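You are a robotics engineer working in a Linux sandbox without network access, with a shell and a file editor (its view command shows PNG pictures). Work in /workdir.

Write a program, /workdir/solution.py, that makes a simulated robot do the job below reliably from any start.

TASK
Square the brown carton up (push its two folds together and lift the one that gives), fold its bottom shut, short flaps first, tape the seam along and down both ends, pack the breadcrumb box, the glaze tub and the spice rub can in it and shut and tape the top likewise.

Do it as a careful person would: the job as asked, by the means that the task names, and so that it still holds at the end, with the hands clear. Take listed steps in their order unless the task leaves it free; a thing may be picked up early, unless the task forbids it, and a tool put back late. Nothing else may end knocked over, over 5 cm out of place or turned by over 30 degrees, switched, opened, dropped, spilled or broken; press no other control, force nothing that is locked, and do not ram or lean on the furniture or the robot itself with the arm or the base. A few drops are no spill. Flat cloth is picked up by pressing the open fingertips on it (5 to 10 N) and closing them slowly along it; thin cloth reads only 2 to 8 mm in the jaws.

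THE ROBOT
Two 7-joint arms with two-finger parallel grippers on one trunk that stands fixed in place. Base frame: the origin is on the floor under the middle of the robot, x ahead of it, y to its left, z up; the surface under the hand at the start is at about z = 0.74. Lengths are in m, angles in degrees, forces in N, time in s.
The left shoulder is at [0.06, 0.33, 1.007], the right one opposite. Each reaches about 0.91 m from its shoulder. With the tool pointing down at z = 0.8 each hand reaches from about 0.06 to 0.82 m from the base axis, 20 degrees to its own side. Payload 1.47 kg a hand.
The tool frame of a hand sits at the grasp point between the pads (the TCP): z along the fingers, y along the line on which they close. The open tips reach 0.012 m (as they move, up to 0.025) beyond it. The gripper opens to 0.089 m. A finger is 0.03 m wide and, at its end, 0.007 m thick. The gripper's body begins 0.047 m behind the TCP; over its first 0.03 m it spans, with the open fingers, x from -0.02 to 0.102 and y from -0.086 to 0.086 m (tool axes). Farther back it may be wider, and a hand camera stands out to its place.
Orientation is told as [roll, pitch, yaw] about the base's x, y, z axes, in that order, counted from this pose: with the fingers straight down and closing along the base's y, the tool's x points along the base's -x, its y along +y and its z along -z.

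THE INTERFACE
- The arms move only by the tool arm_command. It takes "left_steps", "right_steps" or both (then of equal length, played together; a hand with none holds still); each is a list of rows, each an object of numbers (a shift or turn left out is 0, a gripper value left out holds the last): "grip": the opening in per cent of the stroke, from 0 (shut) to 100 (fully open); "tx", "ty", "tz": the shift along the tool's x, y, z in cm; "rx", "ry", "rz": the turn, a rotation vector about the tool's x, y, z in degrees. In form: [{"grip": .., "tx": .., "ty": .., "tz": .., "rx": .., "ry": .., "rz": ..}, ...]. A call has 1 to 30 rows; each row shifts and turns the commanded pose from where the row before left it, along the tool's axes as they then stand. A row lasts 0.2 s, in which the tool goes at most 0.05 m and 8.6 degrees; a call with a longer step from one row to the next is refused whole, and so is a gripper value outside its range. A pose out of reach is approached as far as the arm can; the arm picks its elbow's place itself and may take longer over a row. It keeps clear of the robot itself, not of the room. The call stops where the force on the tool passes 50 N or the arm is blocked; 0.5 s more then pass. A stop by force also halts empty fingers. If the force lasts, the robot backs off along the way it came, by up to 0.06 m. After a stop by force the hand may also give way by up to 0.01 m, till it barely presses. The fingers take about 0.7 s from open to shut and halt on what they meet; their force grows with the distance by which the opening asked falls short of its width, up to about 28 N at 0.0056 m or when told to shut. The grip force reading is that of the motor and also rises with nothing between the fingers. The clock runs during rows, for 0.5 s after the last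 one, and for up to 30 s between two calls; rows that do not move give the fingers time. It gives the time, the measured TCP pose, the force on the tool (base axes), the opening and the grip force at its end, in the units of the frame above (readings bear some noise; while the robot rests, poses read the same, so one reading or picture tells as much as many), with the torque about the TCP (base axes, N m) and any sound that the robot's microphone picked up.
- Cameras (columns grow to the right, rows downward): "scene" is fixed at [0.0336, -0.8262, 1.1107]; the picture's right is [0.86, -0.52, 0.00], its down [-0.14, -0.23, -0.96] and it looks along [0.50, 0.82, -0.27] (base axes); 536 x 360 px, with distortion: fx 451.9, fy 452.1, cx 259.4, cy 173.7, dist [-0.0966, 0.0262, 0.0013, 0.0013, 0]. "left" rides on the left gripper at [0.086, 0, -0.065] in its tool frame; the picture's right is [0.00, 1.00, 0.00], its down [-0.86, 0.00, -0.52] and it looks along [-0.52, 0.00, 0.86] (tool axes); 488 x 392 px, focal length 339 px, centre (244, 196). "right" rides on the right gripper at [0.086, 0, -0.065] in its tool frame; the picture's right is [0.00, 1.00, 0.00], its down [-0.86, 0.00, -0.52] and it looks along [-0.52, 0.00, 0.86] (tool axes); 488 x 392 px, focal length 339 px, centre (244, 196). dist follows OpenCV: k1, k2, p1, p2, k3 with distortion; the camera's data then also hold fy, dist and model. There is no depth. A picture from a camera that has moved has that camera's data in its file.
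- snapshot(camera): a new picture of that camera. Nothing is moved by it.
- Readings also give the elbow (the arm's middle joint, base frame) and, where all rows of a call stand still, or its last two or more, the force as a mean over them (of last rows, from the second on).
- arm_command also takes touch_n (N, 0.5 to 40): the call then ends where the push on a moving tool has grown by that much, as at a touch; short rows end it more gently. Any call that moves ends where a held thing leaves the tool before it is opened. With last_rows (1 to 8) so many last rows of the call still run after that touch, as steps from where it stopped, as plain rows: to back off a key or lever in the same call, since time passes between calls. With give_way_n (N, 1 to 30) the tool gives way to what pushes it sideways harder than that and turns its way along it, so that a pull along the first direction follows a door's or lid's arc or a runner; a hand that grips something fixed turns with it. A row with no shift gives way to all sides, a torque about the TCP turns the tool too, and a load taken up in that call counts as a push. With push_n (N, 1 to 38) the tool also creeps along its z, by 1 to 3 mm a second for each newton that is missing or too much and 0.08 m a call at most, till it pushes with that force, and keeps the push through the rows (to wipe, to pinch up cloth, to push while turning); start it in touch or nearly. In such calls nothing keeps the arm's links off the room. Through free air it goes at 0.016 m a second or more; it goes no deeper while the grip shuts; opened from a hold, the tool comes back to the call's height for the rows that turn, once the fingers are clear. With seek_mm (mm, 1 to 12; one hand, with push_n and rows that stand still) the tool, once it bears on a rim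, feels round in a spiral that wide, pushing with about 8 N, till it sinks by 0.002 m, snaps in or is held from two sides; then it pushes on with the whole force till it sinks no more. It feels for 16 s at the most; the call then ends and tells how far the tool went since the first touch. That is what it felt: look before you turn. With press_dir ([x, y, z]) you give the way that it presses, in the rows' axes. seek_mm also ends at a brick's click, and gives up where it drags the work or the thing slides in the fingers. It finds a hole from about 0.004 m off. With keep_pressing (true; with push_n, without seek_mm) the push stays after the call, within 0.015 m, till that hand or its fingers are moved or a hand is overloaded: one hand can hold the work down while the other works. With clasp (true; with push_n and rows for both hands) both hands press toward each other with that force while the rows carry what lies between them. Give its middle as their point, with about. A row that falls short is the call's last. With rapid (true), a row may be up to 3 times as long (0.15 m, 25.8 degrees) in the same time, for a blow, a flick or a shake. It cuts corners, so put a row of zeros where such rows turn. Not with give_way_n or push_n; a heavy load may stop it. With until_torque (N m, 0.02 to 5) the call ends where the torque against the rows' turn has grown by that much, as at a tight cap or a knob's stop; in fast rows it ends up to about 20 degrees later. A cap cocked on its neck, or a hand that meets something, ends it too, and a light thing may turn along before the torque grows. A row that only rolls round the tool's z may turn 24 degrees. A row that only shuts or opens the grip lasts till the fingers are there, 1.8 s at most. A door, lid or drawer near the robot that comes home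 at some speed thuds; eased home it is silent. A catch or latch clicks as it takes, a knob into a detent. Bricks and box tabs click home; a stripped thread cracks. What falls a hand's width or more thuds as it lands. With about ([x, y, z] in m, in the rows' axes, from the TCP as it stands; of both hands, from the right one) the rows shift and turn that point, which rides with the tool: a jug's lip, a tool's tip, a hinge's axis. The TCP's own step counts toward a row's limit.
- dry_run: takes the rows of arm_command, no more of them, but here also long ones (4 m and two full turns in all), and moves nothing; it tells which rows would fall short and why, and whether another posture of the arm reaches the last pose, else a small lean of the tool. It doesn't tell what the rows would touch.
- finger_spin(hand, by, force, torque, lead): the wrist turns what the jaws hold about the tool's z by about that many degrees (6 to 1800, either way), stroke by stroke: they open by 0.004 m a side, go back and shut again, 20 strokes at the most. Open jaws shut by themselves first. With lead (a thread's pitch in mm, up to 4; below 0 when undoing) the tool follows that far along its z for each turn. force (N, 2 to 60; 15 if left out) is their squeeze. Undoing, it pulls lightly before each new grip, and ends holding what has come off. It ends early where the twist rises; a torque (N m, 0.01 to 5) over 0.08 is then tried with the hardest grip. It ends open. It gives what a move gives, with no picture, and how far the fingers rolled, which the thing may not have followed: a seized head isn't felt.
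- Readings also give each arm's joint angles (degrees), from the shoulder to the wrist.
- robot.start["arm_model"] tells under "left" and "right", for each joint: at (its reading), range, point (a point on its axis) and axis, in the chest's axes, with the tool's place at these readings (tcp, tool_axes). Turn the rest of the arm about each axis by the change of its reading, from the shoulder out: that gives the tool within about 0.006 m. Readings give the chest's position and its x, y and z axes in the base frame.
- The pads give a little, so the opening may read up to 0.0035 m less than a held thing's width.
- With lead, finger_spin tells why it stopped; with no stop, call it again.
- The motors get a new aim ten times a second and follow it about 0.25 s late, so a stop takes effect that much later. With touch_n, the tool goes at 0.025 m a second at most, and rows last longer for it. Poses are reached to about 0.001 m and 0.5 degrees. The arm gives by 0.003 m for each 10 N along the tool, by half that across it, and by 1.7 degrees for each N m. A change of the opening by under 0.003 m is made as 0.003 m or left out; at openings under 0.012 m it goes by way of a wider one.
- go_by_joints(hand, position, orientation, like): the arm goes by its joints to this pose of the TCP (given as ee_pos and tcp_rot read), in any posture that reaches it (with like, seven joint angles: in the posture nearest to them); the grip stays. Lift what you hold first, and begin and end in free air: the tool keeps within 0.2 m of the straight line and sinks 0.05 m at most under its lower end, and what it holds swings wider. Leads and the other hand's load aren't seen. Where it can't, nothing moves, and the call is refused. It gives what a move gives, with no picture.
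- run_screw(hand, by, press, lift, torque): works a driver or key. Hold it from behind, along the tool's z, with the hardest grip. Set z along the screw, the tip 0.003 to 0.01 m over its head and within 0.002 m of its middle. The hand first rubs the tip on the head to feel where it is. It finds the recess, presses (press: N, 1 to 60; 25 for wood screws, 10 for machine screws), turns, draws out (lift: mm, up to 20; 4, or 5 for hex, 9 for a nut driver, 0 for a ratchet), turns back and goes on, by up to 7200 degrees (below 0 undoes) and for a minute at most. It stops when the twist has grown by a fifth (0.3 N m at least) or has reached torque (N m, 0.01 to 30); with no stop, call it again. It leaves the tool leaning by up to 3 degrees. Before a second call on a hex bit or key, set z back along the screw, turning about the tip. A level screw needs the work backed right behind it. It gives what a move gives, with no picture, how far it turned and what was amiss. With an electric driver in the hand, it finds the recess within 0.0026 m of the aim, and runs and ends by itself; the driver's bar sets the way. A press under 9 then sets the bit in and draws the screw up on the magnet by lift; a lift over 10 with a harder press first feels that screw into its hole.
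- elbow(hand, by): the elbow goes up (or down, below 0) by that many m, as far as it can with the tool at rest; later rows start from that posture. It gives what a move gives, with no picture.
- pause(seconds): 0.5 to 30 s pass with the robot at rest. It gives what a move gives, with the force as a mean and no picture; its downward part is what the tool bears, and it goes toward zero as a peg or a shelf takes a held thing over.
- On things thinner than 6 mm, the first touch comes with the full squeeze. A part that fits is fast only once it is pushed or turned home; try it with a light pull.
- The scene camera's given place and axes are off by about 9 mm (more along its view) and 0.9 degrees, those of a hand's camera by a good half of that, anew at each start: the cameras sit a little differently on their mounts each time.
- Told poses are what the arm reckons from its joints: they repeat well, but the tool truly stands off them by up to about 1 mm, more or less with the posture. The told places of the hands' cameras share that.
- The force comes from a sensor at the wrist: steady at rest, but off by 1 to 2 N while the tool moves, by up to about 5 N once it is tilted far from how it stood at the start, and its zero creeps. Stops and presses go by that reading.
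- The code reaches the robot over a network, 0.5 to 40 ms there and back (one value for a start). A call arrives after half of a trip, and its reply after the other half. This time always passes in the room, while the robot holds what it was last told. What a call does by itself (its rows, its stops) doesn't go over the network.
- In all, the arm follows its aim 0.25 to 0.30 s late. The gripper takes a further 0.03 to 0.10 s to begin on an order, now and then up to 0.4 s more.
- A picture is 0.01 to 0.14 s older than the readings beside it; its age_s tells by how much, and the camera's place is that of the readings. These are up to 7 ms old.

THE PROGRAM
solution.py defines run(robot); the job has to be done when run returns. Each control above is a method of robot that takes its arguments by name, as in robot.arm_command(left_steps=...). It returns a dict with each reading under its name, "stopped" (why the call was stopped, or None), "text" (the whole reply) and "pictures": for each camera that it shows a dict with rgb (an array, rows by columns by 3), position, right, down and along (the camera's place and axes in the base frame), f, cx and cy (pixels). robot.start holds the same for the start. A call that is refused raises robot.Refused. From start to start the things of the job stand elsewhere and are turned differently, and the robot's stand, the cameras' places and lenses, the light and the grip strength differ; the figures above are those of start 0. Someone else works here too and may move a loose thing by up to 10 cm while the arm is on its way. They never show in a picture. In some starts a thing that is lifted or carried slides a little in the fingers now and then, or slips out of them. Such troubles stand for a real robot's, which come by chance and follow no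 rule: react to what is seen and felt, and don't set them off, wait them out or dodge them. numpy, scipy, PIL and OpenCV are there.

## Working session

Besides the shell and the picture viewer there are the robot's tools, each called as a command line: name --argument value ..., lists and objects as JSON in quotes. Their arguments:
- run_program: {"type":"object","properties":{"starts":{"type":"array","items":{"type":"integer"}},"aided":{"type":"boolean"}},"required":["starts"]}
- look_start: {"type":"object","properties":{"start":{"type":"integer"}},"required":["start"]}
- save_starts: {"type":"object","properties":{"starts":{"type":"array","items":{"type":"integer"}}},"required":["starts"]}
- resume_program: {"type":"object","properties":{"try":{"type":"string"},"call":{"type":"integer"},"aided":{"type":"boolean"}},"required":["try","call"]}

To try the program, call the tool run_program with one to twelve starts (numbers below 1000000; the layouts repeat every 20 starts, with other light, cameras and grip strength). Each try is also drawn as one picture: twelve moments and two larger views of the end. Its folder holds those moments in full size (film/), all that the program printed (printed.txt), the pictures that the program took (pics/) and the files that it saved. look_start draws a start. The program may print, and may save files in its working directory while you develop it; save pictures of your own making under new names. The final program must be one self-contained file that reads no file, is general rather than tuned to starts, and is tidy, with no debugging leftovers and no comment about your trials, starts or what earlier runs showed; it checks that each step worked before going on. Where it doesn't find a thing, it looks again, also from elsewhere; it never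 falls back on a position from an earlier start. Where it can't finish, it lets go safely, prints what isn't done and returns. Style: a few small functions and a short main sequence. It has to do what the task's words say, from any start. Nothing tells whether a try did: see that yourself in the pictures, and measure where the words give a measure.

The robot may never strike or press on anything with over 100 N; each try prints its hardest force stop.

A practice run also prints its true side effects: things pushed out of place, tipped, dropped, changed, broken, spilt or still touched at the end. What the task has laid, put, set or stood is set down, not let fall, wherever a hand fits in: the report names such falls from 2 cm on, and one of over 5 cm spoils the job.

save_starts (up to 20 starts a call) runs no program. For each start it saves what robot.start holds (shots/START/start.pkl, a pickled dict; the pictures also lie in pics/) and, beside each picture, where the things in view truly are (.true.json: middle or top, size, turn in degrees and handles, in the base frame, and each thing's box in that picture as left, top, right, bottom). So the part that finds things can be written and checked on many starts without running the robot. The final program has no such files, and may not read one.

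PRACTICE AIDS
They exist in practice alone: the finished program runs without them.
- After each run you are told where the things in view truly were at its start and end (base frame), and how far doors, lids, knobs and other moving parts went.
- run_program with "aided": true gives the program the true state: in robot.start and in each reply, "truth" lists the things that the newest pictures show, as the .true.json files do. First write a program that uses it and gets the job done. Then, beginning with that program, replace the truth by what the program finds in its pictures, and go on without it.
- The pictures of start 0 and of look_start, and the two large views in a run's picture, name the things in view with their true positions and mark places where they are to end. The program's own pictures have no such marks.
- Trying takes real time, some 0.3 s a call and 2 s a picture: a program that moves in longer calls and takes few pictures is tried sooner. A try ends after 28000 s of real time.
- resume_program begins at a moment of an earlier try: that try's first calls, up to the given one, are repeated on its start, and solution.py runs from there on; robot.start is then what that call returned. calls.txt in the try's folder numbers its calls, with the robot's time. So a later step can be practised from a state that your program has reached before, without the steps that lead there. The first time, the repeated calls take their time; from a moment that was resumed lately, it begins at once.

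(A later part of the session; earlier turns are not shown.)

run_program --starts '[84,85,86,87,88,89,90,91,92,93,94,95]' --aided false

```text
start 84: the program ran to its end; ended at 863 s after 492 calls; force stops 0; side effects: none; picture: runs/085_start84/film.png
truly, at the start (base frame, m): breadcrumb box middle [0.519, 0.403, 0.76], turned 174.0 degrees; brown carton inside top [0.377, 0.047, 0.818], turned -96.0 degrees; glaze tub middle [0.533, 0.195, 0.761], turned 77.0 degrees; spice rub can middle [0.376, 0.39, 0.758], turned 138.0 degrees; brown carton back wall middle [0.406, -0.107, 0.751], turned to 178.0 degrees (shut 90.0, open 0.0); brown carton back bottom flap middle [0.318, -0.098, 0.751], turned to 0.0 degrees (shut 90.0, open 0.0); brown carton left wall middle [0.424, 0.072, 0.748], turned to 2.0 degrees (shut 90.0, open 0.0); brown carton front bottom flap middle [0.333, 0.051, 0.742], turned to 0.0 degrees (shut 90.0, open 0.0); brown carton left bottom flap middle [0.34, 0.081, 0.748], turned to 0.0 degrees (shut 90.0, open 0.0); brown carton back top flap middle [0.495, -0.116, 0.751], turned to 0.0 degrees (shut 90.0, open 0.0); brown carton front top flap middle [0.509, 0.033, 0.742], turned to 0.0 degrees (shut 90.0, open 0.0); brown carton left top flap middle [0.509, 0.064, 0.748], turned to 0.0 degrees (shut 90.0, open 0.0)
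truly, at the end (base frame, m): brown carton middle [0.501, -0.184, 0.792], turned -170.0 degrees; brown carton back top flap middle [0.475, -0.072, 0.843], turned to 90.2 degrees (shut 90.0, open 0.0); brown carton right top flap middle [0.417, -0.119, 0.839], turned to 89.9 degrees (shut 90.0, open 0.0); brown carton left top flap middle [0.553, -0.099, 0.839], turned to 89.9 degrees (shut 90.0, open 0.0); brown carton front top flap middle [0.494, -0.147, 0.843], turned to 90.2 degrees (shut 90.0, open 0.0); brown carton back wall middle [0.469, -0.034, 0.792], turned to 92.4 degrees (shut 90.0, open 0.0); brown carton right wall middle [0.379, -0.127, 0.792], turned to 87.6 degrees (shut 90.0, open 0.0); red tape gun middle [0.521, -0.399, 0.769], turned 0.0 degrees; brown carton left wall middle [0.59, -0.091, 0.792], turned to 87.6 degrees (shut 90.0, open 0.0)
truly, parts that move: brown carton back wall turns from 90 (shut) to 0 (open) degrees: 178 at the start, 45 to 178 on the way, 92.4 at the end; brown carton back bottom flap turns from 90 (shut) to 0 (open) degrees: 0 at the start, -2.1 to 90.3 on the way, 90 at the end; brown carton left wall turns from 90 (shut) to 0 (open) degrees: 2 at the start, 2 to 135.1 on the way, 87.6 at the end; brown carton front bottom flap turns from 90 (shut) to 0 (open) degrees: 0 at the start, 0 to 90.3 on the way, 90 at the end; brown carton left bottom flap turns from 90 (shut) to 0 (open) degrees: 0 at the start, 0 to 131.8 on the way, 89.7 at the end; brown carton back top flap turns from 90 (shut) to 0 (open) degrees: 0 at the start, -44.7 to 90.3 on the way, 90.2 at the end; brown carton front top flap turns from 90 (shut) to 0 (open) degrees: 0 at the start, -42.2 to 90.3 on the way, 90.2 at the end; brown carton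 left top flap turns from 90 (shut) to 0 (open) degrees: 0 at the start, 0 to 123.5 on the way, 89.9 at the end

start 85: the program ran to its end; ended at 919 s after 508 calls; force stops 0; side effects: none; picture: runs/085_start85/film.png
truly, at the start (base frame, m): brown carton middle [0.43, -0.073, 0.742], turned -90.0 degrees; breadcrumb box middle [0.388, 0.125, 0.76], turned -124.0 degrees; brown carton inside top [0.385, -0.073, 0.818], turned -90.0 degrees; glaze tub middle [0.491, 0.086, 0.761], turned 125.0 degrees; spice rub can middle [0.599, 0.223, 0.758], turned -80.0 degrees; brown carton back top flap middle [0.519, -0.223, 0.751], turned to 0.0 degrees (shut 90.0, open 0.0); brown carton back wall middle [0.43, -0.223, 0.751], turned to 178.0 degrees (shut 90.0, open 0.0); brown carton right top flap middle [0.515, -0.253, 0.744], turned to -0.0 degrees (shut 90.0, open 0.0); brown carton right wall middle [0.43, -0.253, 0.744], turned to 2.0 degrees (shut 90.0, open 0.0); brown carton back bottom flap middle [0.341, -0.223, 0.751], turned to 0.0 degrees (shut 90.0, open 0.0); brown carton right bottom flap middle [0.345, -0.253, 0.744], turned to -0.0 degrees (shut 90.0, open 0.0); brown carton front top flap middle [0.519, -0.073, 0.742], turned to 0.0 degrees (shut 90.0, open 0.0); carton leaflet middle [0.734, -0.148, 0.873], turned -90.0 degrees; brown carton left top flap middle [0.515, -0.043, 0.748], turned to 0.0 degrees (shut 90.0, open 0.0); brown carton left wall middle [0.43, -0.043, 0.748], turned to 2.0 degrees (shut 90.0, open 0.0); brown carton front bottom flap middle [0.341, -0.073, 0.742], turned to 0.0 degrees (shut 90.0, open 0.0)
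truly, at the end (base frame, m): brown carton middle [0.448, -0.149, 0.792], turned -161.0 degrees; brown carton back top flap middle [0.406, -0.041, 0.843], turned to 90.2 degrees (shut 90.0, open 0.0); brown carton left top flap middle [0.487, -0.056, 0.839], turned to 89.9 degrees (shut 90.0, open 0.0); brown carton front top flap middle [0.436, -0.113, 0.843], turned to 90.2 degrees (shut 90.0, open 0.0); brown carton right top flap middle [0.356, -0.098, 0.839], turned to 89.9 degrees (shut 90.0, open 0.0); brown carton back wall middle [0.394, -0.005, 0.792], turned to 92.3 degrees (shut 90.0, open 0.0); brown carton left wall middle [0.522, -0.043, 0.792], turned to 87.7 degrees (shut 90.0, open 0.0); brown carton right wall middle [0.32, -0.111, 0.792], turned to 87.7 degrees (shut 90.0, open 0.0); red tape gun middle [0.464, -0.481, 0.769], turned 11.0 degrees
truly, parts that move: brown carton back top flap turns from 90 (shut) to 0 (open) degrees: 0 at the start, -43.8 to 90.3 on the way, 90.2 at the end; brown carton back wall turns from 90 (shut) to 0 (open) degrees: 178 at the start, 45 to 178 on the way, 92.3 at the end; brown carton right top flap turns from 90 (shut) to 0 (open) degrees: -0 at the start, -0 to 126 on the way, 89.9 at the end; brown carton right wall turns from 90 (shut) to 0 (open) degrees: 2 at the start, 2 to 135 on the way, 87.7 at the end; brown carton back bottom flap turns from 90 (shut) to 0 (open) degrees: 0 at the start, -2.1 to 90.3 on the way, 90 at the end; brown carton right bottom flap turns from 90 (shut) to 0 (open) degrees: -0 at the start, -0 to 134.1 on the way, 89.7 at the end; brown carton front top flap turns from 90 (shut) to 0 (open) degrees: 0 at the start, -43 to 90.3 on the way, 90.2 at the end; brown carton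 left top flap turns from 90 (shut) to 0 (open) degrees: 0 at the start, 0 to 124.4 on the way, 89.9 at the end

start 86: the program ran to its end; ended at 914 s after 523 calls; force stops 0; side effects: none; picture: runs/085_start86/film.png
truly, at the start (base frame, m): breadcrumb box middle [0.473, 0.236, 0.76], turned -7.0 degrees; brown carton inside top [0.442, -0.064, 0.818], turned -78.0 degrees; glaze tub middle [0.356, 0.104, 0.761], turned -39.0 degrees; spice rub can middle [0.574, 0.254, 0.758], turned 149.0 degrees; brown carton front bottom flap middle [0.399, -0.073, 0.742], turned to 0.0 degrees (shut 90.0, open 0.0); brown carton left bottom flap middle [0.397, -0.043, 0.748], turned to 0.0 degrees (shut 90.0, open 0.0); brown carton left wall middle [0.479, -0.025, 0.748], turned to 2.0 degrees (shut 90.0, open 0.0); brown carton back bottom flap middle [0.431, -0.22, 0.751], turned to 0.0 degrees (shut 90.0, open 0.0); brown carton back wall middle [0.518, -0.201, 0.751], turned to 178.0 degrees (shut 90.0, open 0.0); brown carton right bottom flap middle [0.441, -0.248, 0.744], turned to -0.0 degrees (shut 90.0, open 0.0); brown carton left top flap middle [0.562, -0.007, 0.748], turned to 0.0 degrees (shut 90.0, open 0.0); brown carton front top flap middle [0.573, -0.035, 0.742], turned to 0.0 degrees (shut 90.0, open 0.0); brown carton back top flap middle [0.605, -0.182, 0.751], turned to 0.0 degrees (shut 90.0, open 0.0); brown carton right top flap middle [0.607, -0.212, 0.744], turned to -0.0 degrees (shut 90.0, open 0.0); carton leaflet middle [0.756, -0.155, 0.873], turned -89.0 degrees; red tape gun middle [0.452, -0.415, 0.769], turned 18.0 degrees
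truly, at the end (base frame, m): brown carton middle [0.464, -0.175, 0.792], turned -166.0 degrees; brown carton back top flap middle [0.43, -0.065, 0.843], turned to 90.2 degrees (shut 90.0, open 0.0); brown carton left top flap middle [0.51, -0.087, 0.839], turned to 89.9 degrees (shut 90.0, open 0.0); brown carton right top flap middle [0.375, -0.116, 0.839], turned to 89.9 degrees (shut 90.0, open 0.0); brown carton front top flap middle [0.455, -0.138, 0.843], turned to 90.2 degrees (shut 90.0, open 0.0); brown carton back wall middle [0.421, -0.028, 0.792], turned to 92.4 degrees (shut 90.0, open 0.0); brown carton left wall middle [0.546, -0.076, 0.792], turned to 87.6 degrees (shut 90.0, open 0.0); red tape gun middle [0.455, -0.412, 0.769], turned 19.0 degrees; brown carton right wall middle [0.339, -0.127, 0.792], turned to 87.6 degrees (shut 90.0, open 0.0)
truly, parts that move: brown carton front bottom flap turns from 90 (shut) to 0 (open) degrees: 0 at the start, 0 to 90.3 on the way, 90 at the end; brown carton left bottom flap turns from 90 (shut) to 0 (open) degrees: 0 at the start, 0 to 134.8 on the way, 89.7 at the end; brown carton left wall turns from 90 (shut) to 0 (open) degrees: 2 at the start, 2 to 135.1 on the way, 87.6 at the end; brown carton back bottom flap turns from 90 (shut) to 0 (open) degrees: 0 at the start, -2.2 to 90.3 on the way, 90 at the end; brown carton back wall turns from 90 (shut) to 0 (open) degrees: 178 at the start, 45 to 178 on the way, 92.4 at the end; brown carton right bottom flap turns from 90 (shut) to 0 (open) degrees: -0 at the start, -0 to 131.8 on the way, 89.7 at the end; brown carton left top flap turns from 90 (shut) to 0 (open) degrees: 0 at the start, 0 to 124.6 on the way, 89.9 at the end; brown carton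 front top flap turns from 90 (shut) to 0 (open) degrees: 0 at the start, -43.4 to 90.3 on the way, 90.2 at the end

start 87: the program ran to its end; ended at 921 s after 499 calls; force stops 0; side effects: none; picture: runs/085_start87/film.png
truly, at the start (base frame, m): brown carton middle [0.363, -0.042, 0.742], turned -86.0 degrees; breadcrumb box middle [0.489, 0.178, 0.76], turned 96.0 degrees; brown carton inside top [0.318, -0.045, 0.818], turned -86.0 degrees; glaze tub middle [0.319, 0.246, 0.761], turned 2.0 degrees; spice rub can middle [0.436, 0.328, 0.758], turned 100.0 degrees; brown carton back top flap middle [0.461, -0.185, 0.751], turned to 0.0 degrees (shut 90.0, open 0.0); brown carton back wall middle [0.373, -0.191, 0.751], turned to 178.0 degrees (shut 90.0, open 0.0); brown carton right top flap middle [0.46, -0.216, 0.744], turned to -0.0 degrees (shut 90.0, open 0.0); brown carton front top flap middle [0.452, -0.036, 0.742], turned to 0.0 degrees (shut 90.0, open 0.0); brown carton left top flap middle [0.446, -0.006, 0.748], turned to 0.0 degrees (shut 90.0, open 0.0); brown carton right wall middle [0.375, -0.222, 0.744], turned to 2.0 degrees (shut 90.0, open 0.0); carton leaflet middle [0.684, -0.098, 0.873], turned -90.0 degrees; brown carton left wall middle [0.361, -0.012, 0.748], turned to 2.0 degrees (shut 90.0, open 0.0); brown carton back bottom flap middle [0.284, -0.197, 0.751], turned to 0.0 degrees (shut 90.0, open 0.0); brown carton right bottom flap middle [0.29, -0.227, 0.744], turned to -0.0 degrees (shut 90.0, open 0.0); brown carton front bottom flap middle [0.274, -0.048, 0.742], turned to 0.0 degrees (shut 90.0, open 0.0)
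truly, at the end (base frame, m): brown carton middle [0.411, -0.091, 0.792], turned -152.0 degrees; brown carton left top flap middle [0.434, 0.007, 0.839], turned to 89.9 degrees (shut 90.0, open 0.0); brown carton back top flap middle [0.352, 0.009, 0.843], turned to 90.2 degrees (shut 90.0, open 0.0); brown carton front top flap middle [0.393, -0.057, 0.843], turned to 90.2 degrees (shut 90.0, open 0.0); brown carton right top flap middle [0.311, -0.055, 0.839], turned to 89.9 degrees (shut 90.0, open 0.0); brown carton left wall middle [0.467, 0.026, 0.792], turned to 87.6 degrees (shut 90.0, open 0.0); brown carton back wall middle [0.334, 0.042, 0.792], turned to 92.4 degrees (shut 90.0, open 0.0); red tape gun middle [0.412, -0.433, 0.769], turned 11.0 degrees; brown carton right wall middle [0.278, -0.074, 0.792], turned to 87.6 degrees (shut 90.0, open 0.0)
truly, parts that move: brown carton back top flap turns from 90 (shut) to 0 (open) degrees: 0 at the start, -46.9 to 90.3 on the way, 90.2 at the end; brown carton back wall turns from 90 (shut) to 0 (open) degrees: 178 at the start, 45 to 178 on the way, 92.4 at the end; brown carton right top flap turns from 90 (shut) to 0 (open) degrees: -0 at the start, -0 to 124.1 on the way, 89.9 at the end; brown carton front top flap turns from 90 (shut) to 0 (open) degrees: 0 at the start, -45 to 90.3 on the way, 90.2 at the end; brown carton left top flap turns from 90 (shut) to 0 (open) degrees: 0 at the start, 0 to 124.1 on the way, 89.9 at the end; brown carton right wall turns from 90 (shut) to 0 (open) degrees: 2 at the start, 2 to 135 on the way, 87.6 at the end; brown carton left wall turns from 90 (shut) to 0 (open) degrees: 2 at the start, 2 to 135.1 on the way, 87.6 at the end; brown carton back bottom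 flap turns from 90 (shut) to 0 (open) degrees: 0 at the start, -2.1 to 90.3 on the way, 90 at the end

start 88: the program ran to its end; ended at 1067 s after 569 calls; force stops 0; side effects: none; picture: runs/085_start88/film.png
truly, at the start (base frame, m): breadcrumb box middle [0.497, 0.169, 0.76], turned 166.0 degrees; brown carton inside top [0.319, -0.048, 0.818], turned -67.0 degrees; glaze tub middle [0.51, 0.288, 0.761], turned 110.0 degrees; spice rub can middle [0.377, 0.236, 0.758], turned 2.0 degrees; brown carton back top flap middle [0.499, -0.135, 0.751], turned to 0.0 degrees (shut 90.0, open 0.0); brown carton right top flap middle [0.507, -0.164, 0.744], turned to -0.0 degrees (shut 90.0, open 0.0); brown carton back wall middle [0.417, -0.169, 0.751], turned to 178.0 degrees (shut 90.0, open 0.0); brown carton front top flap middle [0.442, 0.004, 0.742], turned to 0.0 degrees (shut 90.0, open 0.0); brown carton right wall middle [0.429, -0.197, 0.744], turned to 2.0 degrees (shut 90.0, open 0.0); brown carton left top flap middle [0.427, 0.03, 0.748], turned to 0.0 degrees (shut 90.0, open 0.0); carton leaflet middle [0.718, -0.013, 0.873], turned -91.0 degrees; brown carton left wall middle [0.348, -0.003, 0.748], turned to 2.0 degrees (shut 90.0, open 0.0); brown carton back bottom flap middle [0.335, -0.203, 0.751], turned to 0.0 degrees (shut 90.0, open 0.0); brown carton right bottom flap middle [0.351, -0.229, 0.744], turned to -0.0 degrees (shut 90.0, open 0.0); brown carton front bottom flap middle [0.278, -0.065, 0.742], turned to 0.0 degrees (shut 90.0, open 0.0); brown carton left bottom flap middle [0.27, -0.035, 0.748], turned to 0.0 degrees (shut 90.0, open 0.0)
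truly, at the end (base frame, m): brown carton middle [0.468, 0.135, 0.792], turned -92.0 degrees; breadcrumb box middle [0.513, 0.173, 0.76], turned 105.0 degrees; brown carton inside top [0.391, 0.138, 0.748], turned -92.0 degrees; glaze tub middle [0.51, 0.288, 0.761], turned 110.0 degrees; spice rub can middle [0.376, 0.27, 0.758], turned 2.0 degrees; brown carton front top flap middle [0.483, 0.134, 0.878], turned to -22.0 degrees (shut 90.0, open 0.0); brown carton left top flap middle [0.396, 0.242, 0.878], turned to 0.0 degrees (shut 90.0, open 0.0); brown carton back top flap middle [0.3, 0.136, 0.879], turned to -23.8 degrees (shut 90.0, open 0.0); brown carton right top flap middle [0.387, 0.028, 0.878], turned to 0.2 degrees (shut 90.0, open 0.0); brown carton left wall middle [0.396, 0.242, 0.793], turned to 87.5 degrees (shut 90.0, open 0.0); brown carton back wall middle [0.315, 0.135, 0.793], turned to 92.5 degrees (shut 90.0, open 0.0); brown carton right wall middle [0.387, 0.028, 0.793], turned to 87.5 degrees (shut 90.0, open 0.0); brown carton left bottom flap middle [0.396, 0.204, 0.746], turned to 89.8 degrees (shut 90.0, open 0.0); brown carton front bottom flap middle [0.43, 0.137, 0.742], turned to 90.1 degrees (shut 90.0, open 0.0); brown carton back bottom flap middle [0.353, 0.133, 0.742], turned to 89.8 degrees (shut 90.0, open 0.0); brown carton right bottom flap middle [0.387, 0.066, 0.746], turned to 89.8 degrees (shut 90.0, open 0.0)
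truly, parts that move: brown carton back top flap turns from 90 (shut) to 0 (open) degrees: 0 at the start, -48.1 to 3.9 on the way, -23.8 at the end; brown carton right top flap turns from 90 (shut) to 0 (open) degrees: -0 at the start, -0.2 to 0.3 on the way, 0.2 at the end; brown carton back wall turns from 90 (shut) to 0 (open) degrees: 178 at the start, 45 to 178 on the way, 92.5 at the end; brown carton front top flap turns from 90 (shut) to 0 (open) degrees: 0 at the start, -44.6 to 1.6 on the way, -22 at the end; brown carton right wall turns from 90 (shut) to 0 (open) degrees: 2 at the start, 2 to 135 on the way, 87.5 at the end; brown carton left top flap turns from 90 (shut) to 0 (open) degrees: 0 at the start, 0 to 0 on the way, 0 at the end; brown carton left wall turns from 90 (shut) to 0 (open) degrees: 2 at the start, 2 to 135.1 on the way, 87.5 at the end; brown carton back bottom flap turns from 90 (shut) to 0 (open) degrees: 0 at the start, -0.7 to 90.3 on the way, 89.8 at the end
Trying to tape the bottom: a thing slipped out of the right hand.
Broke off: a thing slipped out of the left hand.
Trying to pack the breadcrumb box: the breadcrumb box is not in the carton.
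Trying to pack the breadcrumb box: there was no room to take the breadcrumb box.
Trying to pack the breadcrumb box: there was no room to take the breadcrumb box.
Trying to pack the breadcrumb box: there was no room to take the breadcrumb box.
Trying to pack the breadcrumb box: there was no room to take the breadcrumb box.
Not done: pack the breadcrumb box; pack the glaze tub; pack the spice rub can; raise the top's long flaps; fold the top's short flaps; turn the top's seam to the tape gun; fold the top's long flaps; tape the top; put the tape gun back

start 89: the program ran to its end; ended at 946 s after 551 calls; force stops 0; side effects: none; picture: runs/085_start89/film.png
truly, at the start (base frame, m): brown carton middle [0.4, -0.106, 0.742], turned -103.0 degrees; breadcrumb box middle [0.364, 0.116, 0.76], turned -106.0 degrees; brown carton inside top [0.356, -0.095, 0.818], turned -103.0 degrees; glaze tub middle [0.506, 0.123, 0.761], turned -120.0 degrees; spice rub can middle [0.343, 0.245, 0.758], turned 16.0 degrees; brown carton left top flap middle [0.489, -0.095, 0.748], turned to 0.0 degrees (shut 90.0, open 0.0); brown carton front top flap middle [0.486, -0.126, 0.742], turned to 0.0 degrees (shut 90.0, open 0.0); brown carton left wall middle [0.406, -0.076, 0.748], turned to 2.0 degrees (shut 90.0, open 0.0); brown carton back top flap middle [0.452, -0.272, 0.751], turned to 0.0 degrees (shut 90.0, open 0.0); brown carton back wall middle [0.366, -0.252, 0.751], turned to 178.0 degrees (shut 90.0, open 0.0); brown carton left bottom flap middle [0.324, -0.057, 0.748], turned to 0.0 degrees (shut 90.0, open 0.0); brown carton front bottom flap middle [0.313, -0.085, 0.742], turned to 0.0 degrees (shut 90.0, open 0.0); brown carton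 back bottom flap middle [0.279, -0.231, 0.751], turned to 0.0 degrees (shut 90.0, open 0.0); carton leaflet middle [0.782, -0.107, 0.873], turned -106.0 degrees; red tape gun middle [0.524, -0.465, 0.769], turned 10.0 degrees
truly, at the end (base frame, m): brown carton middle [0.489, -0.186, 0.792], turned -169.0 degrees; brown carton back top flap middle [0.461, -0.074, 0.843], turned to 90.2 degrees (shut 90.0, open 0.0); brown carton right top flap middle [0.404, -0.122, 0.839], turned to 89.9 degrees (shut 90.0, open 0.0); brown carton left top flap middle [0.539, -0.1, 0.839], turned to 89.9 degrees (shut 90.0, open 0.0); brown carton front top flap middle [0.482, -0.148, 0.843], turned to 90.2 degrees (shut 90.0, open 0.0); brown carton back wall middle [0.454, -0.036, 0.792], turned to 92.5 degrees (shut 90.0, open 0.0); brown carton right wall middle [0.366, -0.131, 0.792], turned to 87.5 degrees (shut 90.0, open 0.0); brown carton left wall middle [0.576, -0.091, 0.792], turned to 87.5 degrees (shut 90.0, open 0.0); red tape gun middle [0.536, -0.462, 0.769], turned 11.0 degrees
truly, parts that move: brown carton left top flap turns from 90 (shut) to 0 (open) degrees: 0 at the start, 0 to 122.7 on the way, 89.9 at the end; brown carton front top flap turns from 90 (shut) to 0 (open) degrees: 0 at the start, -41.9 to 90.3 on the way, 90.2 at the end; brown carton left wall turns from 90 (shut) to 0 (open) degrees: 2 at the start, 2 to 135.1 on the way, 87.5 at the end; brown carton back top flap turns from 90 (shut) to 0 (open) degrees: 0 at the start, -43.2 to 90.3 on the way, 90.2 at the end; brown carton back wall turns from 90 (shut) to 0 (open) degrees: 178 at the start, 45 to 178 on the way, 92.5 at the end; brown carton left bottom flap turns from 90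 (shut) to 0 (open) degrees: 0 at the start, 0 to 134.9 on the way, 89.7 at the end; brown carton front bottom flap turns from 90 (shut) to 0 (open) degrees: 0 at the start, 0 to 90.3 on the way, 90 at the end; brown carton back bottom flap turns from 90 (shut) to 0 (open) degrees: 0 at the start, -2.2 to 90.3 on the way, 90 at the end
Broke off: a thing slipped out of the left hand.
Trying to pack the spice rub can: the spice rub can is not in the carton.

start 90: the program ran to its end; ended at 907 s after 495 calls; force stops 0; side effects: none; picture: runs/085_start90/film.png
truly, at the start (base frame, m): breadcrumb box middle [0.265, 0.249, 0.76], turned -168.0 degrees; brown carton inside top [0.349, -0.008, 0.818], turned -94.0 degrees; glaze tub middle [0.411, 0.372, 0.761], turned 154.0 degrees; spice rub can middle [0.547, 0.333, 0.758], turned -40.0 degrees; carton leaflet middle [0.684, -0.048, 0.873], turned -90.0 degrees; brown carton left top flap middle [0.481, 0.014, 0.748], turned to 0.0 degrees (shut 90.0, open 0.0); brown carton front top flap middle [0.483, -0.017, 0.742], turned to 0.0 degrees (shut 90.0, open 0.0); brown carton back top flap middle [0.473, -0.166, 0.751], turned to 0.0 degrees (shut 90.0, open 0.0); brown carton left wall middle [0.396, 0.019, 0.748], turned to 2.0 degrees (shut 90.0, open 0.0); brown carton back wall middle [0.384, -0.16, 0.751], turned to 178.0 degrees (shut 90.0, open 0.0); brown carton left bottom flap middle [0.311, 0.025, 0.748], turned to 0.0 degrees (shut 90.0, open 0.0); brown carton front bottom flap middle [0.305, -0.005, 0.742], turned to 0.0 degrees (shut 90.0, open 0.0); brown carton back bottom flap middle [0.295, -0.154, 0.751], turned to 0.0 degrees (shut 90.0, open 0.0); red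 tape gun middle [0.409, -0.384, 0.769], turned 10.0 degrees
truly, at the end (base frame, m): brown carton middle [0.417, -0.09, 0.792], turned -152.0 degrees; brown carton left top flap middle [0.44, 0.008, 0.839], turned to 90.0 degrees (shut 90.0, open 0.0); brown carton back top flap middle [0.358, 0.01, 0.843], turned to 90.3 degrees (shut 90.0, open 0.0); brown carton front top flap middle [0.399, -0.056, 0.843], turned to 90.2 degrees (shut 90.0, open 0.0); brown carton right top flap middle [0.317, -0.054, 0.839], turned to 90.0 degrees (shut 90.0, open 0.0); brown carton left wall middle [0.473, 0.027, 0.792], turned to 87.6 degrees (shut 90.0, open 0.0); brown carton back wall middle [0.34, 0.043, 0.792], turned to 92.4 degrees (shut 90.0, open 0.0); red tape gun middle [0.412, -0.382, 0.769], turned 11.0 degrees; brown carton right wall middle [0.284, -0.073, 0.792], turned to 87.6 degrees (shut 90.0, open 0.0)
truly, parts that move: brown carton left top flap turns from 90 (shut) to 0 (open) degrees: 0 at the start, 0 to 123.8 on the way, 90 at the end; brown carton front top flap turns from 90 (shut) to 0 (open) degrees: 0 at the start, -42.6 to 90.3 on the way, 90.2 at the end; brown carton back top flap turns from 90 (shut) to 0 (open) degrees: 0 at the start, -44.9 to 90.3 on the way, 90.3 at the end; brown carton left wall turns from 90 (shut) to 0 (open) degrees: 2 at the start, 2 to 135.1 on the way, 87.6 at the end; brown carton back wall turns from 90 (shut) to 0 (open) degrees: 178 at the start, 45 to 178 on the way, 92.4 at the end; brown carton left bottom flap turns from 90 (shut) to 0 (open) degrees: 0 at the start, 0 to 135.6 on the way, 89.7 at the end; brown carton front bottom flap turns from 90 (shut) to 0 (open) degrees: 0 at the start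, 0 to 90.3 on the way, 90 at the end; brown carton back bottom flap turns from 90 (shut) to 0 (open) degrees: 0 at the start, -2 to 90.3 on the way, 90 at the end

start 91: the program ran to its end; ended at 948 s after 527 calls; force stops 0; side effects: none; picture: runs/085_start91/film.png
truly, at the start (base frame, m): brown carton middle [0.467, -0.042, 0.742], turned -124.0 degrees; breadcrumb box middle [0.315, 0.184, 0.76], turned 2.0 degrees; brown carton inside top [0.43, -0.017, 0.818], turned -124.0 degrees; glaze tub middle [0.529, 0.207, 0.761], turned 138.0 degrees; spice rub can middle [0.636, 0.268, 0.758], turned 76.0 degrees; brown carton back wall middle [0.383, -0.166, 0.751], turned to 178.0 degrees (shut 90.0, open 0.0); brown carton back top flap middle [0.456, -0.216, 0.751], turned to 0.0 degrees (shut 90.0, open 0.0); brown carton right wall middle [0.366, -0.191, 0.744], turned to 2.0 degrees (shut 90.0, open 0.0); brown carton right top flap middle [0.436, -0.238, 0.744], turned to -0.0 degrees (shut 90.0, open 0.0); brown carton back bottom flap middle [0.309, -0.116, 0.751], turned to 0.0 degrees (shut 90.0, open 0.0); brown carton front top flap middle [0.541, -0.092, 0.742], turned to 0.0 degrees (shut 90.0, open 0.0); brown carton right bottom flap middle [0.295, -0.143, 0.744], turned to -0.0 degrees (shut 90.0, open 0.0); brown carton left wall middle [0.484, -0.017, 0.748], turned to 2.0 degrees (shut 90.0, open 0.0); brown carton left top flap middle [0.554, -0.065, 0.748], turned to 0.0 degrees (shut 90.0, open 0.0); brown carton front bottom flap middle [0.394, 0.008, 0.742], turned to 0.0 degrees (shut 90.0, open 0.0); brown carton left bottom flap middle [0.414, 0.031, 0.748], turned to 0.0 degrees (shut 90.0, open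 0.0)
truly, at the end (base frame, m): brown carton middle [0.458, -0.161, 0.792], turned -164.0 degrees; brown carton back top flap middle [0.421, -0.052, 0.843], turned to 90.2 degrees (shut 90.0, open 0.0); brown carton left top flap middle [0.501, -0.071, 0.839], turned to 89.9 degrees (shut 90.0, open 0.0); brown carton right top flap middle [0.368, -0.106, 0.839], turned to 89.9 degrees (shut 90.0, open 0.0); brown carton front top flap middle [0.447, -0.125, 0.843], turned to 90.2 degrees (shut 90.0, open 0.0); brown carton back wall middle [0.411, -0.015, 0.792], turned to 92.1 degrees (shut 90.0, open 0.0); brown carton left wall middle [0.537, -0.059, 0.792], turned to 87.9 degrees (shut 90.0, open 0.0); brown carton right wall middle [0.331, -0.118, 0.792], turned to 87.9 degrees (shut 90.0, open 0.0); red tape gun middle [0.523, -0.391, 0.769], turned 8.0 degrees
truly, parts that move: brown carton back wall turns from 90 (shut) to 0 (open) degrees: 178 at the start, 45 to 178 on the way, 92.1 at the end; brown carton back top flap turns from 90 (shut) to 0 (open) degrees: 0 at the start, -44.3 to 90.3 on the way, 90.2 at the end; brown carton right wall turns from 90 (shut) to 0 (open) degrees: 2 at the start, 2 to 135 on the way, 87.9 at the end; brown carton right top flap turns from 90 (shut) to 0 (open) degrees: -0 at the start, -0 to 121.9 on the way, 89.9 at the end; brown carton back bottom flap turns from 90 (shut) to 0 (open) degrees: 0 at the start, -2.1 to 90.3 on the way, 90 at the end; brown carton front top flap turns from 90 (shut) to 0 (open) degrees: 0 at the start, -43.3 to 90.3 on the way, 90.2 at the end; brown carton right bottom flap turns from 90 (shut) to 0 (open) degrees: -0 at the start, -0 to 133.9 on the way, 89.7 at the end; brown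 carton left wall turns from 90 (shut) to 0 (open) degrees: 2 at the start, 2 to 135.1 on the way, 87.9 at the end
Broke off: a thing slipped out of the left hand.
Trying to pack the glaze tub: the glaze tub is not in the carton.

start 92: the program ran to its end; ended at 879 s after 491 calls; force stops 0; side effects: none; picture: runs/085_start92/film.png
truly, at the start (base frame, m): brown carton middle [0.565, -0.075, 0.742], turned -109.0 degrees; breadcrumb box middle [0.474, 0.108, 0.76], turned -171.0 degrees; brown carton inside top [0.523, -0.06, 0.818], turned -109.0 degrees; glaze tub middle [0.446, 0.2, 0.761], turned 49.0 degrees; spice rub can middle [0.668, 0.189, 0.758], turned 104.0 degrees; brown carton back bottom flap middle [0.432, -0.187, 0.751], turned to 0.0 degrees (shut 90.0, open 0.0); brown carton back wall middle [0.516, -0.216, 0.751], turned to 178.0 degrees (shut 90.0, open 0.0); brown carton front bottom flap middle [0.481, -0.046, 0.742], turned to 0.0 degrees (shut 90.0, open 0.0); brown carton left bottom flap middle [0.495, -0.018, 0.748], turned to 0.0 degrees (shut 90.0, open 0.0); brown carton back top flap middle [0.6, -0.245, 0.751], turned to 0.0 degrees (shut 90.0, open 0.0); brown carton left wall middle [0.575, -0.046, 0.748], turned to 2.0 degrees (shut 90.0, open 0.0); brown carton front top flap middle [0.649, -0.104, 0.742], turned to 0.0 degrees (shut 90.0, open 0.0); brown carton left top flap middle [0.655, -0.074, 0.748], turned to 0.0 degrees (shut 90.0, open 0.0); red tape gun middle [0.559, -0.484, 0.769], turned 10.0 degrees
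truly, at the end (base frame, m): brown carton middle [0.508, -0.181, 0.792], turned -172.0 degrees; brown carton back top flap middle [0.485, -0.068, 0.843], turned to 90.2 degrees (shut 90.0, open 0.0); brown carton right top flap middle [0.426, -0.115, 0.839], turned to 89.9 degrees (shut 90.0, open 0.0); brown carton front top flap middle [0.503, -0.144, 0.843], turned to 90.2 degrees (shut 90.0, open 0.0); brown carton left top flap middle [0.562, -0.097, 0.839], turned to 89.9 degrees (shut 90.0, open 0.0); brown carton back wall middle [0.479, -0.03, 0.792], turned to 92.5 degrees (shut 90.0, open 0.0); brown carton right wall middle [0.388, -0.122, 0.792], turned to 87.5 degrees (shut 90.0, open 0.0); brown carton left wall middle [0.599, -0.09, 0.792], turned to 87.5 degrees (shut 90.0, open 0.0)
truly, parts that move: brown carton back bottom flap turns from 90 (shut) to 0 (open) degrees: 0 at the start, -2.1 to 90.3 on the way, 90 at the end; brown carton back wall turns from 90 (shut) to 0 (open) degrees: 178 at the start, 45 to 178 on the way, 92.5 at the end; brown carton front bottom flap turns from 90 (shut) to 0 (open) degrees: 0 at the start, 0 to 90.3 on the way, 90 at the end; brown carton left bottom flap turns from 90 (shut) to 0 (open) degrees: 0 at the start, 0 to 132.1 on the way, 89.7 at the end; brown carton back top flap turns from 90 (shut) to 0 (open) degrees: 0 at the start, -44.5 to 90.3 on the way, 90.2 at the end; brown carton left wall turns from 90 (shut) to 0 (open) degrees: 2 at the start, 2 to 135.1 on the way, 87.5 at the end; brown carton front top flap turns from 90 (shut) to 0 (open) degrees: 0 at the start, -43.1 to 90.3 on the way, 90.2 at the end; brown carton left top flap turns from 90 (shut) to 0 (open) degrees: 0 at the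 start, 0 to 121 on the way, 89.9 at the end

start 93: the program ran to its end; ended at 916 s after 518 calls; force stops 0; side effects: none; picture: runs/085_start93/film.png
truly, at the start (base frame, m): brown carton middle [0.485, -0.113, 0.742], turned -83.0 degrees; breadcrumb box middle [0.422, 0.082, 0.76], turned 53.0 degrees; brown carton inside top [0.441, -0.118, 0.818], turned -83.0 degrees; glaze tub middle [0.575, 0.11, 0.761], turned 133.0 degrees; spice rub can middle [0.486, 0.219, 0.758], turned 28.0 degrees; brown carton back bottom flap middle [0.414, -0.272, 0.751], turned to 0.0 degrees (shut 90.0, open 0.0); brown carton right bottom flap middle [0.421, -0.302, 0.744], turned to -0.0 degrees (shut 90.0, open 0.0); brown carton back wall middle [0.502, -0.262, 0.751], turned to 178.0 degrees (shut 90.0, open 0.0); brown carton front bottom flap middle [0.397, -0.123, 0.742], turned to 0.0 degrees (shut 90.0, open 0.0); brown carton left bottom flap middle [0.398, -0.093, 0.748], turned to 0.0 degrees (shut 90.0, open 0.0); brown carton right wall middle [0.506, -0.292, 0.744], turned to 2.0 degrees (shut 90.0, open 0.0); brown carton left wall middle [0.482, -0.083, 0.748], turned to 2.0 degrees (shut 90.0, open 0.0); brown carton back top flap middle [0.591, -0.252, 0.751], turned to 0.0 degrees (shut 90.0, open 0.0); brown carton right top flap middle [0.59, -0.283, 0.744], turned to -0.0 degrees (shut 90.0, open 0.0); brown carton left top flap middle [0.566, -0.074, 0.748], turned to 0.0 degrees (shut 90.0, open 0.0); brown carton front top flap middle [0.574, -0.103, 0.742], turned to 0.0 degrees (shut 90.0, open 0.0)
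truly, at the end (base frame, m): brown carton middle [0.511, -0.183, 0.792], turned -172.0 degrees; brown carton back top flap middle [0.488, -0.07, 0.843], turned to 90.2 degrees (shut 90.0, open 0.0); brown carton right top flap middle [0.429, -0.116, 0.839], turned to 89.9 degrees (shut 90.0, open 0.0); brown carton left top flap middle [0.565, -0.099, 0.839], turned to 89.9 degrees (shut 90.0, open 0.0); brown carton front top flap middle [0.506, -0.145, 0.843], turned to 90.2 degrees (shut 90.0, open 0.0); brown carton back wall middle [0.483, -0.032, 0.792], turned to 92.4 degrees (shut 90.0, open 0.0); brown carton right wall middle [0.391, -0.123, 0.792], turned to 87.6 degrees (shut 90.0, open 0.0); brown carton left wall middle [0.603, -0.092, 0.792], turned to 87.6 degrees (shut 90.0, open 0.0)
truly, parts that move: brown carton back bottom flap turns from 90 (shut) to 0 (open) degrees: 0 at the start, -2.1 to 90.3 on the way, 90 at the end; brown carton right bottom flap turns from 90 (shut) to 0 (open) degrees: -0 at the start, -0 to 137.8 on the way, 89.7 at the end; brown carton back wall turns from 90 (shut) to 0 (open) degrees: 178 at the start, 45 to 178 on the way, 92.4 at the end; brown carton front bottom flap turns from 90 (shut) to 0 (open) degrees: 0 at the start, 0 to 90.3 on the way, 90 at the end; brown carton left bottom flap turns from 90 (shut) to 0 (open) degrees: 0 at the start, 0 to 127.2 on the way, 89.7 at the end; brown carton right wall turns from 90 (shut) to 0 (open) degrees: 2 at the start, 2 to 135 on the way, 87.6 at the end; brown carton left wall turns from 90 (shut) to 0 (open) degrees: 2 at the start, 2 to 135.1 on the way, 87.6 at the end; brown carton back top flap turns from 90 (shut) to 0 (open) degrees: 0 at the start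, -43.8 to 90.3 on the way, 90.2 at the end

start 94: the program ran to its end; ended at 910 s after 509 calls; force stops 0; side effects: none; picture: runs/085_start94/film.png
truly, at the start (base frame, m): brown carton middle [0.463, -0.029, 0.742], turned -120.0 degrees; breadcrumb box middle [0.597, 0.255, 0.76], turned -118.0 degrees; brown carton inside top [0.425, -0.007, 0.818], turned -120.0 degrees; glaze tub middle [0.453, 0.158, 0.761], turned -107.0 degrees; spice rub can middle [0.285, 0.258, 0.758], turned -127.0 degrees; brown carton left wall middle [0.479, -0.003, 0.748], turned to 2.0 degrees (shut 90.0, open 0.0); brown carton left top flap middle [0.552, -0.046, 0.748], turned to 0.0 degrees (shut 90.0, open 0.0); brown carton front top flap middle [0.54, -0.074, 0.742], turned to 0.0 degrees (shut 90.0, open 0.0); brown carton back wall middle [0.388, -0.158, 0.751], turned to 178.0 degrees (shut 90.0, open 0.0); brown carton left bottom flap middle [0.405, 0.04, 0.748], turned to 0.0 degrees (shut 90.0, open 0.0); brown carton front bottom flap middle [0.387, 0.016, 0.742], turned to 0.0 degrees (shut 90.0, open 0.0); brown carton back top flap middle [0.464, -0.203, 0.751], turned to 0.0 degrees (shut 90.0, open 0.0); brown carton back bottom flap middle [0.311, -0.114, 0.751], turned to 0.0 degrees (shut 90.0, open 0.0); carton leaflet middle [0.744, -0.082, 0.873], turned -102.0 degrees; red tape gun middle [0.403, -0.411, 0.769], turned 26.0 degrees
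truly, at the end (base frame, m): brown carton middle [0.454, -0.17, 0.792], turned -165.0 degrees; brown carton back top flap middle [0.417, -0.06, 0.843], turned to 90.2 degrees (shut 90.0, open 0.0); brown carton left top flap middle [0.497, -0.08, 0.839], turned to 89.9 degrees (shut 90.0, open 0.0); brown carton right top flap middle [0.364, -0.113, 0.839], turned to 89.9 degrees (shut 90.0, open 0.0); brown carton front top flap middle [0.444, -0.133, 0.843], turned to 90.2 degrees (shut 90.0, open 0.0); brown carton back wall middle [0.407, -0.023, 0.792], turned to 92.4 degrees (shut 90.0, open 0.0); brown carton left wall middle [0.533, -0.068, 0.792], turned to 87.6 degrees (shut 90.0, open 0.0); red tape gun middle [0.407, -0.41, 0.769], turned 28.0 degrees; brown carton right wall middle [0.327, -0.125, 0.792], turned to 87.6 degrees (shut 90.0, open 0.0)
truly, parts that move: brown carton left wall turns from 90 (shut) to 0 (open) degrees: 2 at the start, 2 to 135.1 on the way, 87.6 at the end; brown carton left top flap turns from 90 (shut) to 0 (open) degrees: 0 at the start, 0 to 122.2 on the way, 89.9 at the end; brown carton front top flap turns from 90 (shut) to 0 (open) degrees: 0 at the start, -44.4 to 90.3 on the way, 90.2 at the end; brown carton back wall turns from 90 (shut) to 0 (open) degrees: 178 at the start, 45 to 178 on the way, 92.4 at the end; brown carton left bottom flap turns from 90 (shut) to 0 (open) degrees: 0 at the start, 0 to 136.2 on the way, 89.7 at the end; brown carton front bottom flap turns from 90 (shut) to 0 (open) degrees: 0 at the start, 0 to 90.3 on the way, 90 at the end; brown carton back top flap turns from 90 (shut) to 0 (open) degrees: 0 at the start, -45.2 to 90.3 on the way, 90.2 at the end; brown carton back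 bottom flap turns from 90 (shut) to 0 (open) degrees: 0 at the start, -2.2 to 90.3 on the way, 90 at the end

start 95: the program ran to its end; ended at 908 s after 525 calls; force stops 0; side effects: none; picture: runs/085_start95/film.png
truly, at the start (base frame, m): brown carton middle [0.536, -0.008, 0.742], turned -89.0 degrees; breadcrumb box middle [0.343, 0.095, 0.76], turned 179.0 degrees; brown carton inside top [0.491, -0.008, 0.818], turned -89.0 degrees; glaze tub middle [0.385, 0.2, 0.761], turned 85.0 degrees; spice rub can middle [0.562, 0.229, 0.758], turned 91.0 degrees; brown carton back bottom flap middle [0.448, -0.158, 0.751], turned to 0.0 degrees (shut 90.0, open 0.0); brown carton right bottom flap middle [0.453, -0.188, 0.744], turned to -0.0 degrees (shut 90.0, open 0.0); brown carton back wall middle [0.537, -0.157, 0.751], turned to 178.0 degrees (shut 90.0, open 0.0); brown carton front bottom flap middle [0.447, -0.008, 0.742], turned to 0.0 degrees (shut 90.0, open 0.0); red tape gun middle [0.449, -0.361, 0.769], turned 8.0 degrees; brown carton left bottom flap middle [0.451, 0.022, 0.748], turned to 0.0 degrees (shut 90.0, open 0.0); brown carton back top flap middle [0.626, -0.157, 0.751], turned to 0.0 degrees (shut 90.0, open 0.0); brown carton right top flap middle [0.622, -0.187, 0.744], turned to -0.0 degrees (shut 90.0, open 0.0); brown carton left wall middle [0.535, 0.023, 0.748], turned to 2.0 degrees (shut 90.0, open 0.0); brown carton front top flap middle [0.625, -0.007, 0.742], turned to 0.0 degrees (shut 90.0, open 0.0); brown carton left top flap middle [0.62, 0.023, 0.748], turned to 0.0 degrees (shut 90.0, open 0.0)
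truly, at the end (base frame, m): brown carton middle [0.504, -0.184, 0.792], turned -171.0 degrees; brown carton back top flap middle [0.48, -0.071, 0.843], turned to 90.2 degrees (shut 90.0, open 0.0); brown carton right top flap middle [0.421, -0.118, 0.839], turned to 89.9 degrees (shut 90.0, open 0.0); brown carton left top flap middle [0.557, -0.1, 0.839], turned to 89.9 degrees (shut 90.0, open 0.0); brown carton front top flap middle [0.498, -0.146, 0.843], turned to 90.2 degrees (shut 90.0, open 0.0); brown carton back wall middle [0.474, -0.033, 0.792], turned to 92.5 degrees (shut 90.0, open 0.0); red tape gun middle [0.454, -0.356, 0.769], turned 9.0 degrees; brown carton right wall middle [0.383, -0.125, 0.792], turned to 87.5 degrees (shut 90.0, open 0.0); brown carton left wall middle [0.595, -0.092, 0.792], turned to 87.5 degrees (shut 90.0, open 0.0)
truly, parts that move: brown carton back bottom flap turns from 90 (shut) to 0 (open) degrees: 0 at the start, -2.1 to 90.3 on the way, 90 at the end; brown carton right bottom flap turns from 90 (shut) to 0 (open) degrees: -0 at the start, -0 to 135 on the way, 89.7 at the end; brown carton back wall turns from 90 (shut) to 0 (open) degrees: 178 at the start, 45 to 178 on the way, 92.5 at the end; brown carton front bottom flap turns from 90 (shut) to 0 (open) degrees: 0 at the start, 0 to 90.3 on the way, 90 at the end; brown carton left bottom flap turns from 90 (shut) to 0 (open) degrees: 0 at the start, 0 to 132.2 on the way, 89.7 at the end; brown carton back top flap turns from 90 (shut) to 0 (open) degrees: 0 at the start, -43.8 to 90.3 on the way, 90.2 at the end; brown carton right top flap turns from 90 (shut) to 0 (open) degrees: -0 at the start, -0 to 123.9 on the way, 89.9 at the end; brown carton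 left wall turns from 90 (shut) to 0 (open) degrees: 2 at the start, 2 to 135.1 on the way, 87.5 at the end
```

```bash
cd /workdir; cmp solution.py tmp/sol_085.py && echo same; ls runs | tail -15; ls runs/085_start88; ls runs/085_start88/pics | wc -l; cat runs/085_start88/printed.txt | tail -40
```

```text
same
082_start80
083_start80
084_start80
085_start84
085_start85
085_start86
085_start87
085_start88
085_start89
085_start90
085_start91
085_start92
085_start93
085_start94
085_start95
calls.txt
film
film.png
pics
printed.txt
solution.py
296
Trying to tape the bottom: a thing slipped out of the right hand.
Broke off: a thing slipped out of the left hand.
Trying to pack the breadcrumb box: the breadcrumb box is not in the carton.
Trying to pack the breadcrumb box: there was no room to take the breadcrumb box.
Trying to pack the breadcrumb box: there was no room to take the breadcrumb box.
Trying to pack the breadcrumb box: there was no room to take the breadcrumb box.
Trying to pack the breadcrumb box: there was no room to take the breadcrumb box.
Not done: pack the breadcrumb box; pack the glaze tub; pack the spice rub can; raise the top's long flaps; fold the top's short flaps; turn the top's seam to the tape gun; fold the top's long flaps; tape the top; put the tape gun back
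```

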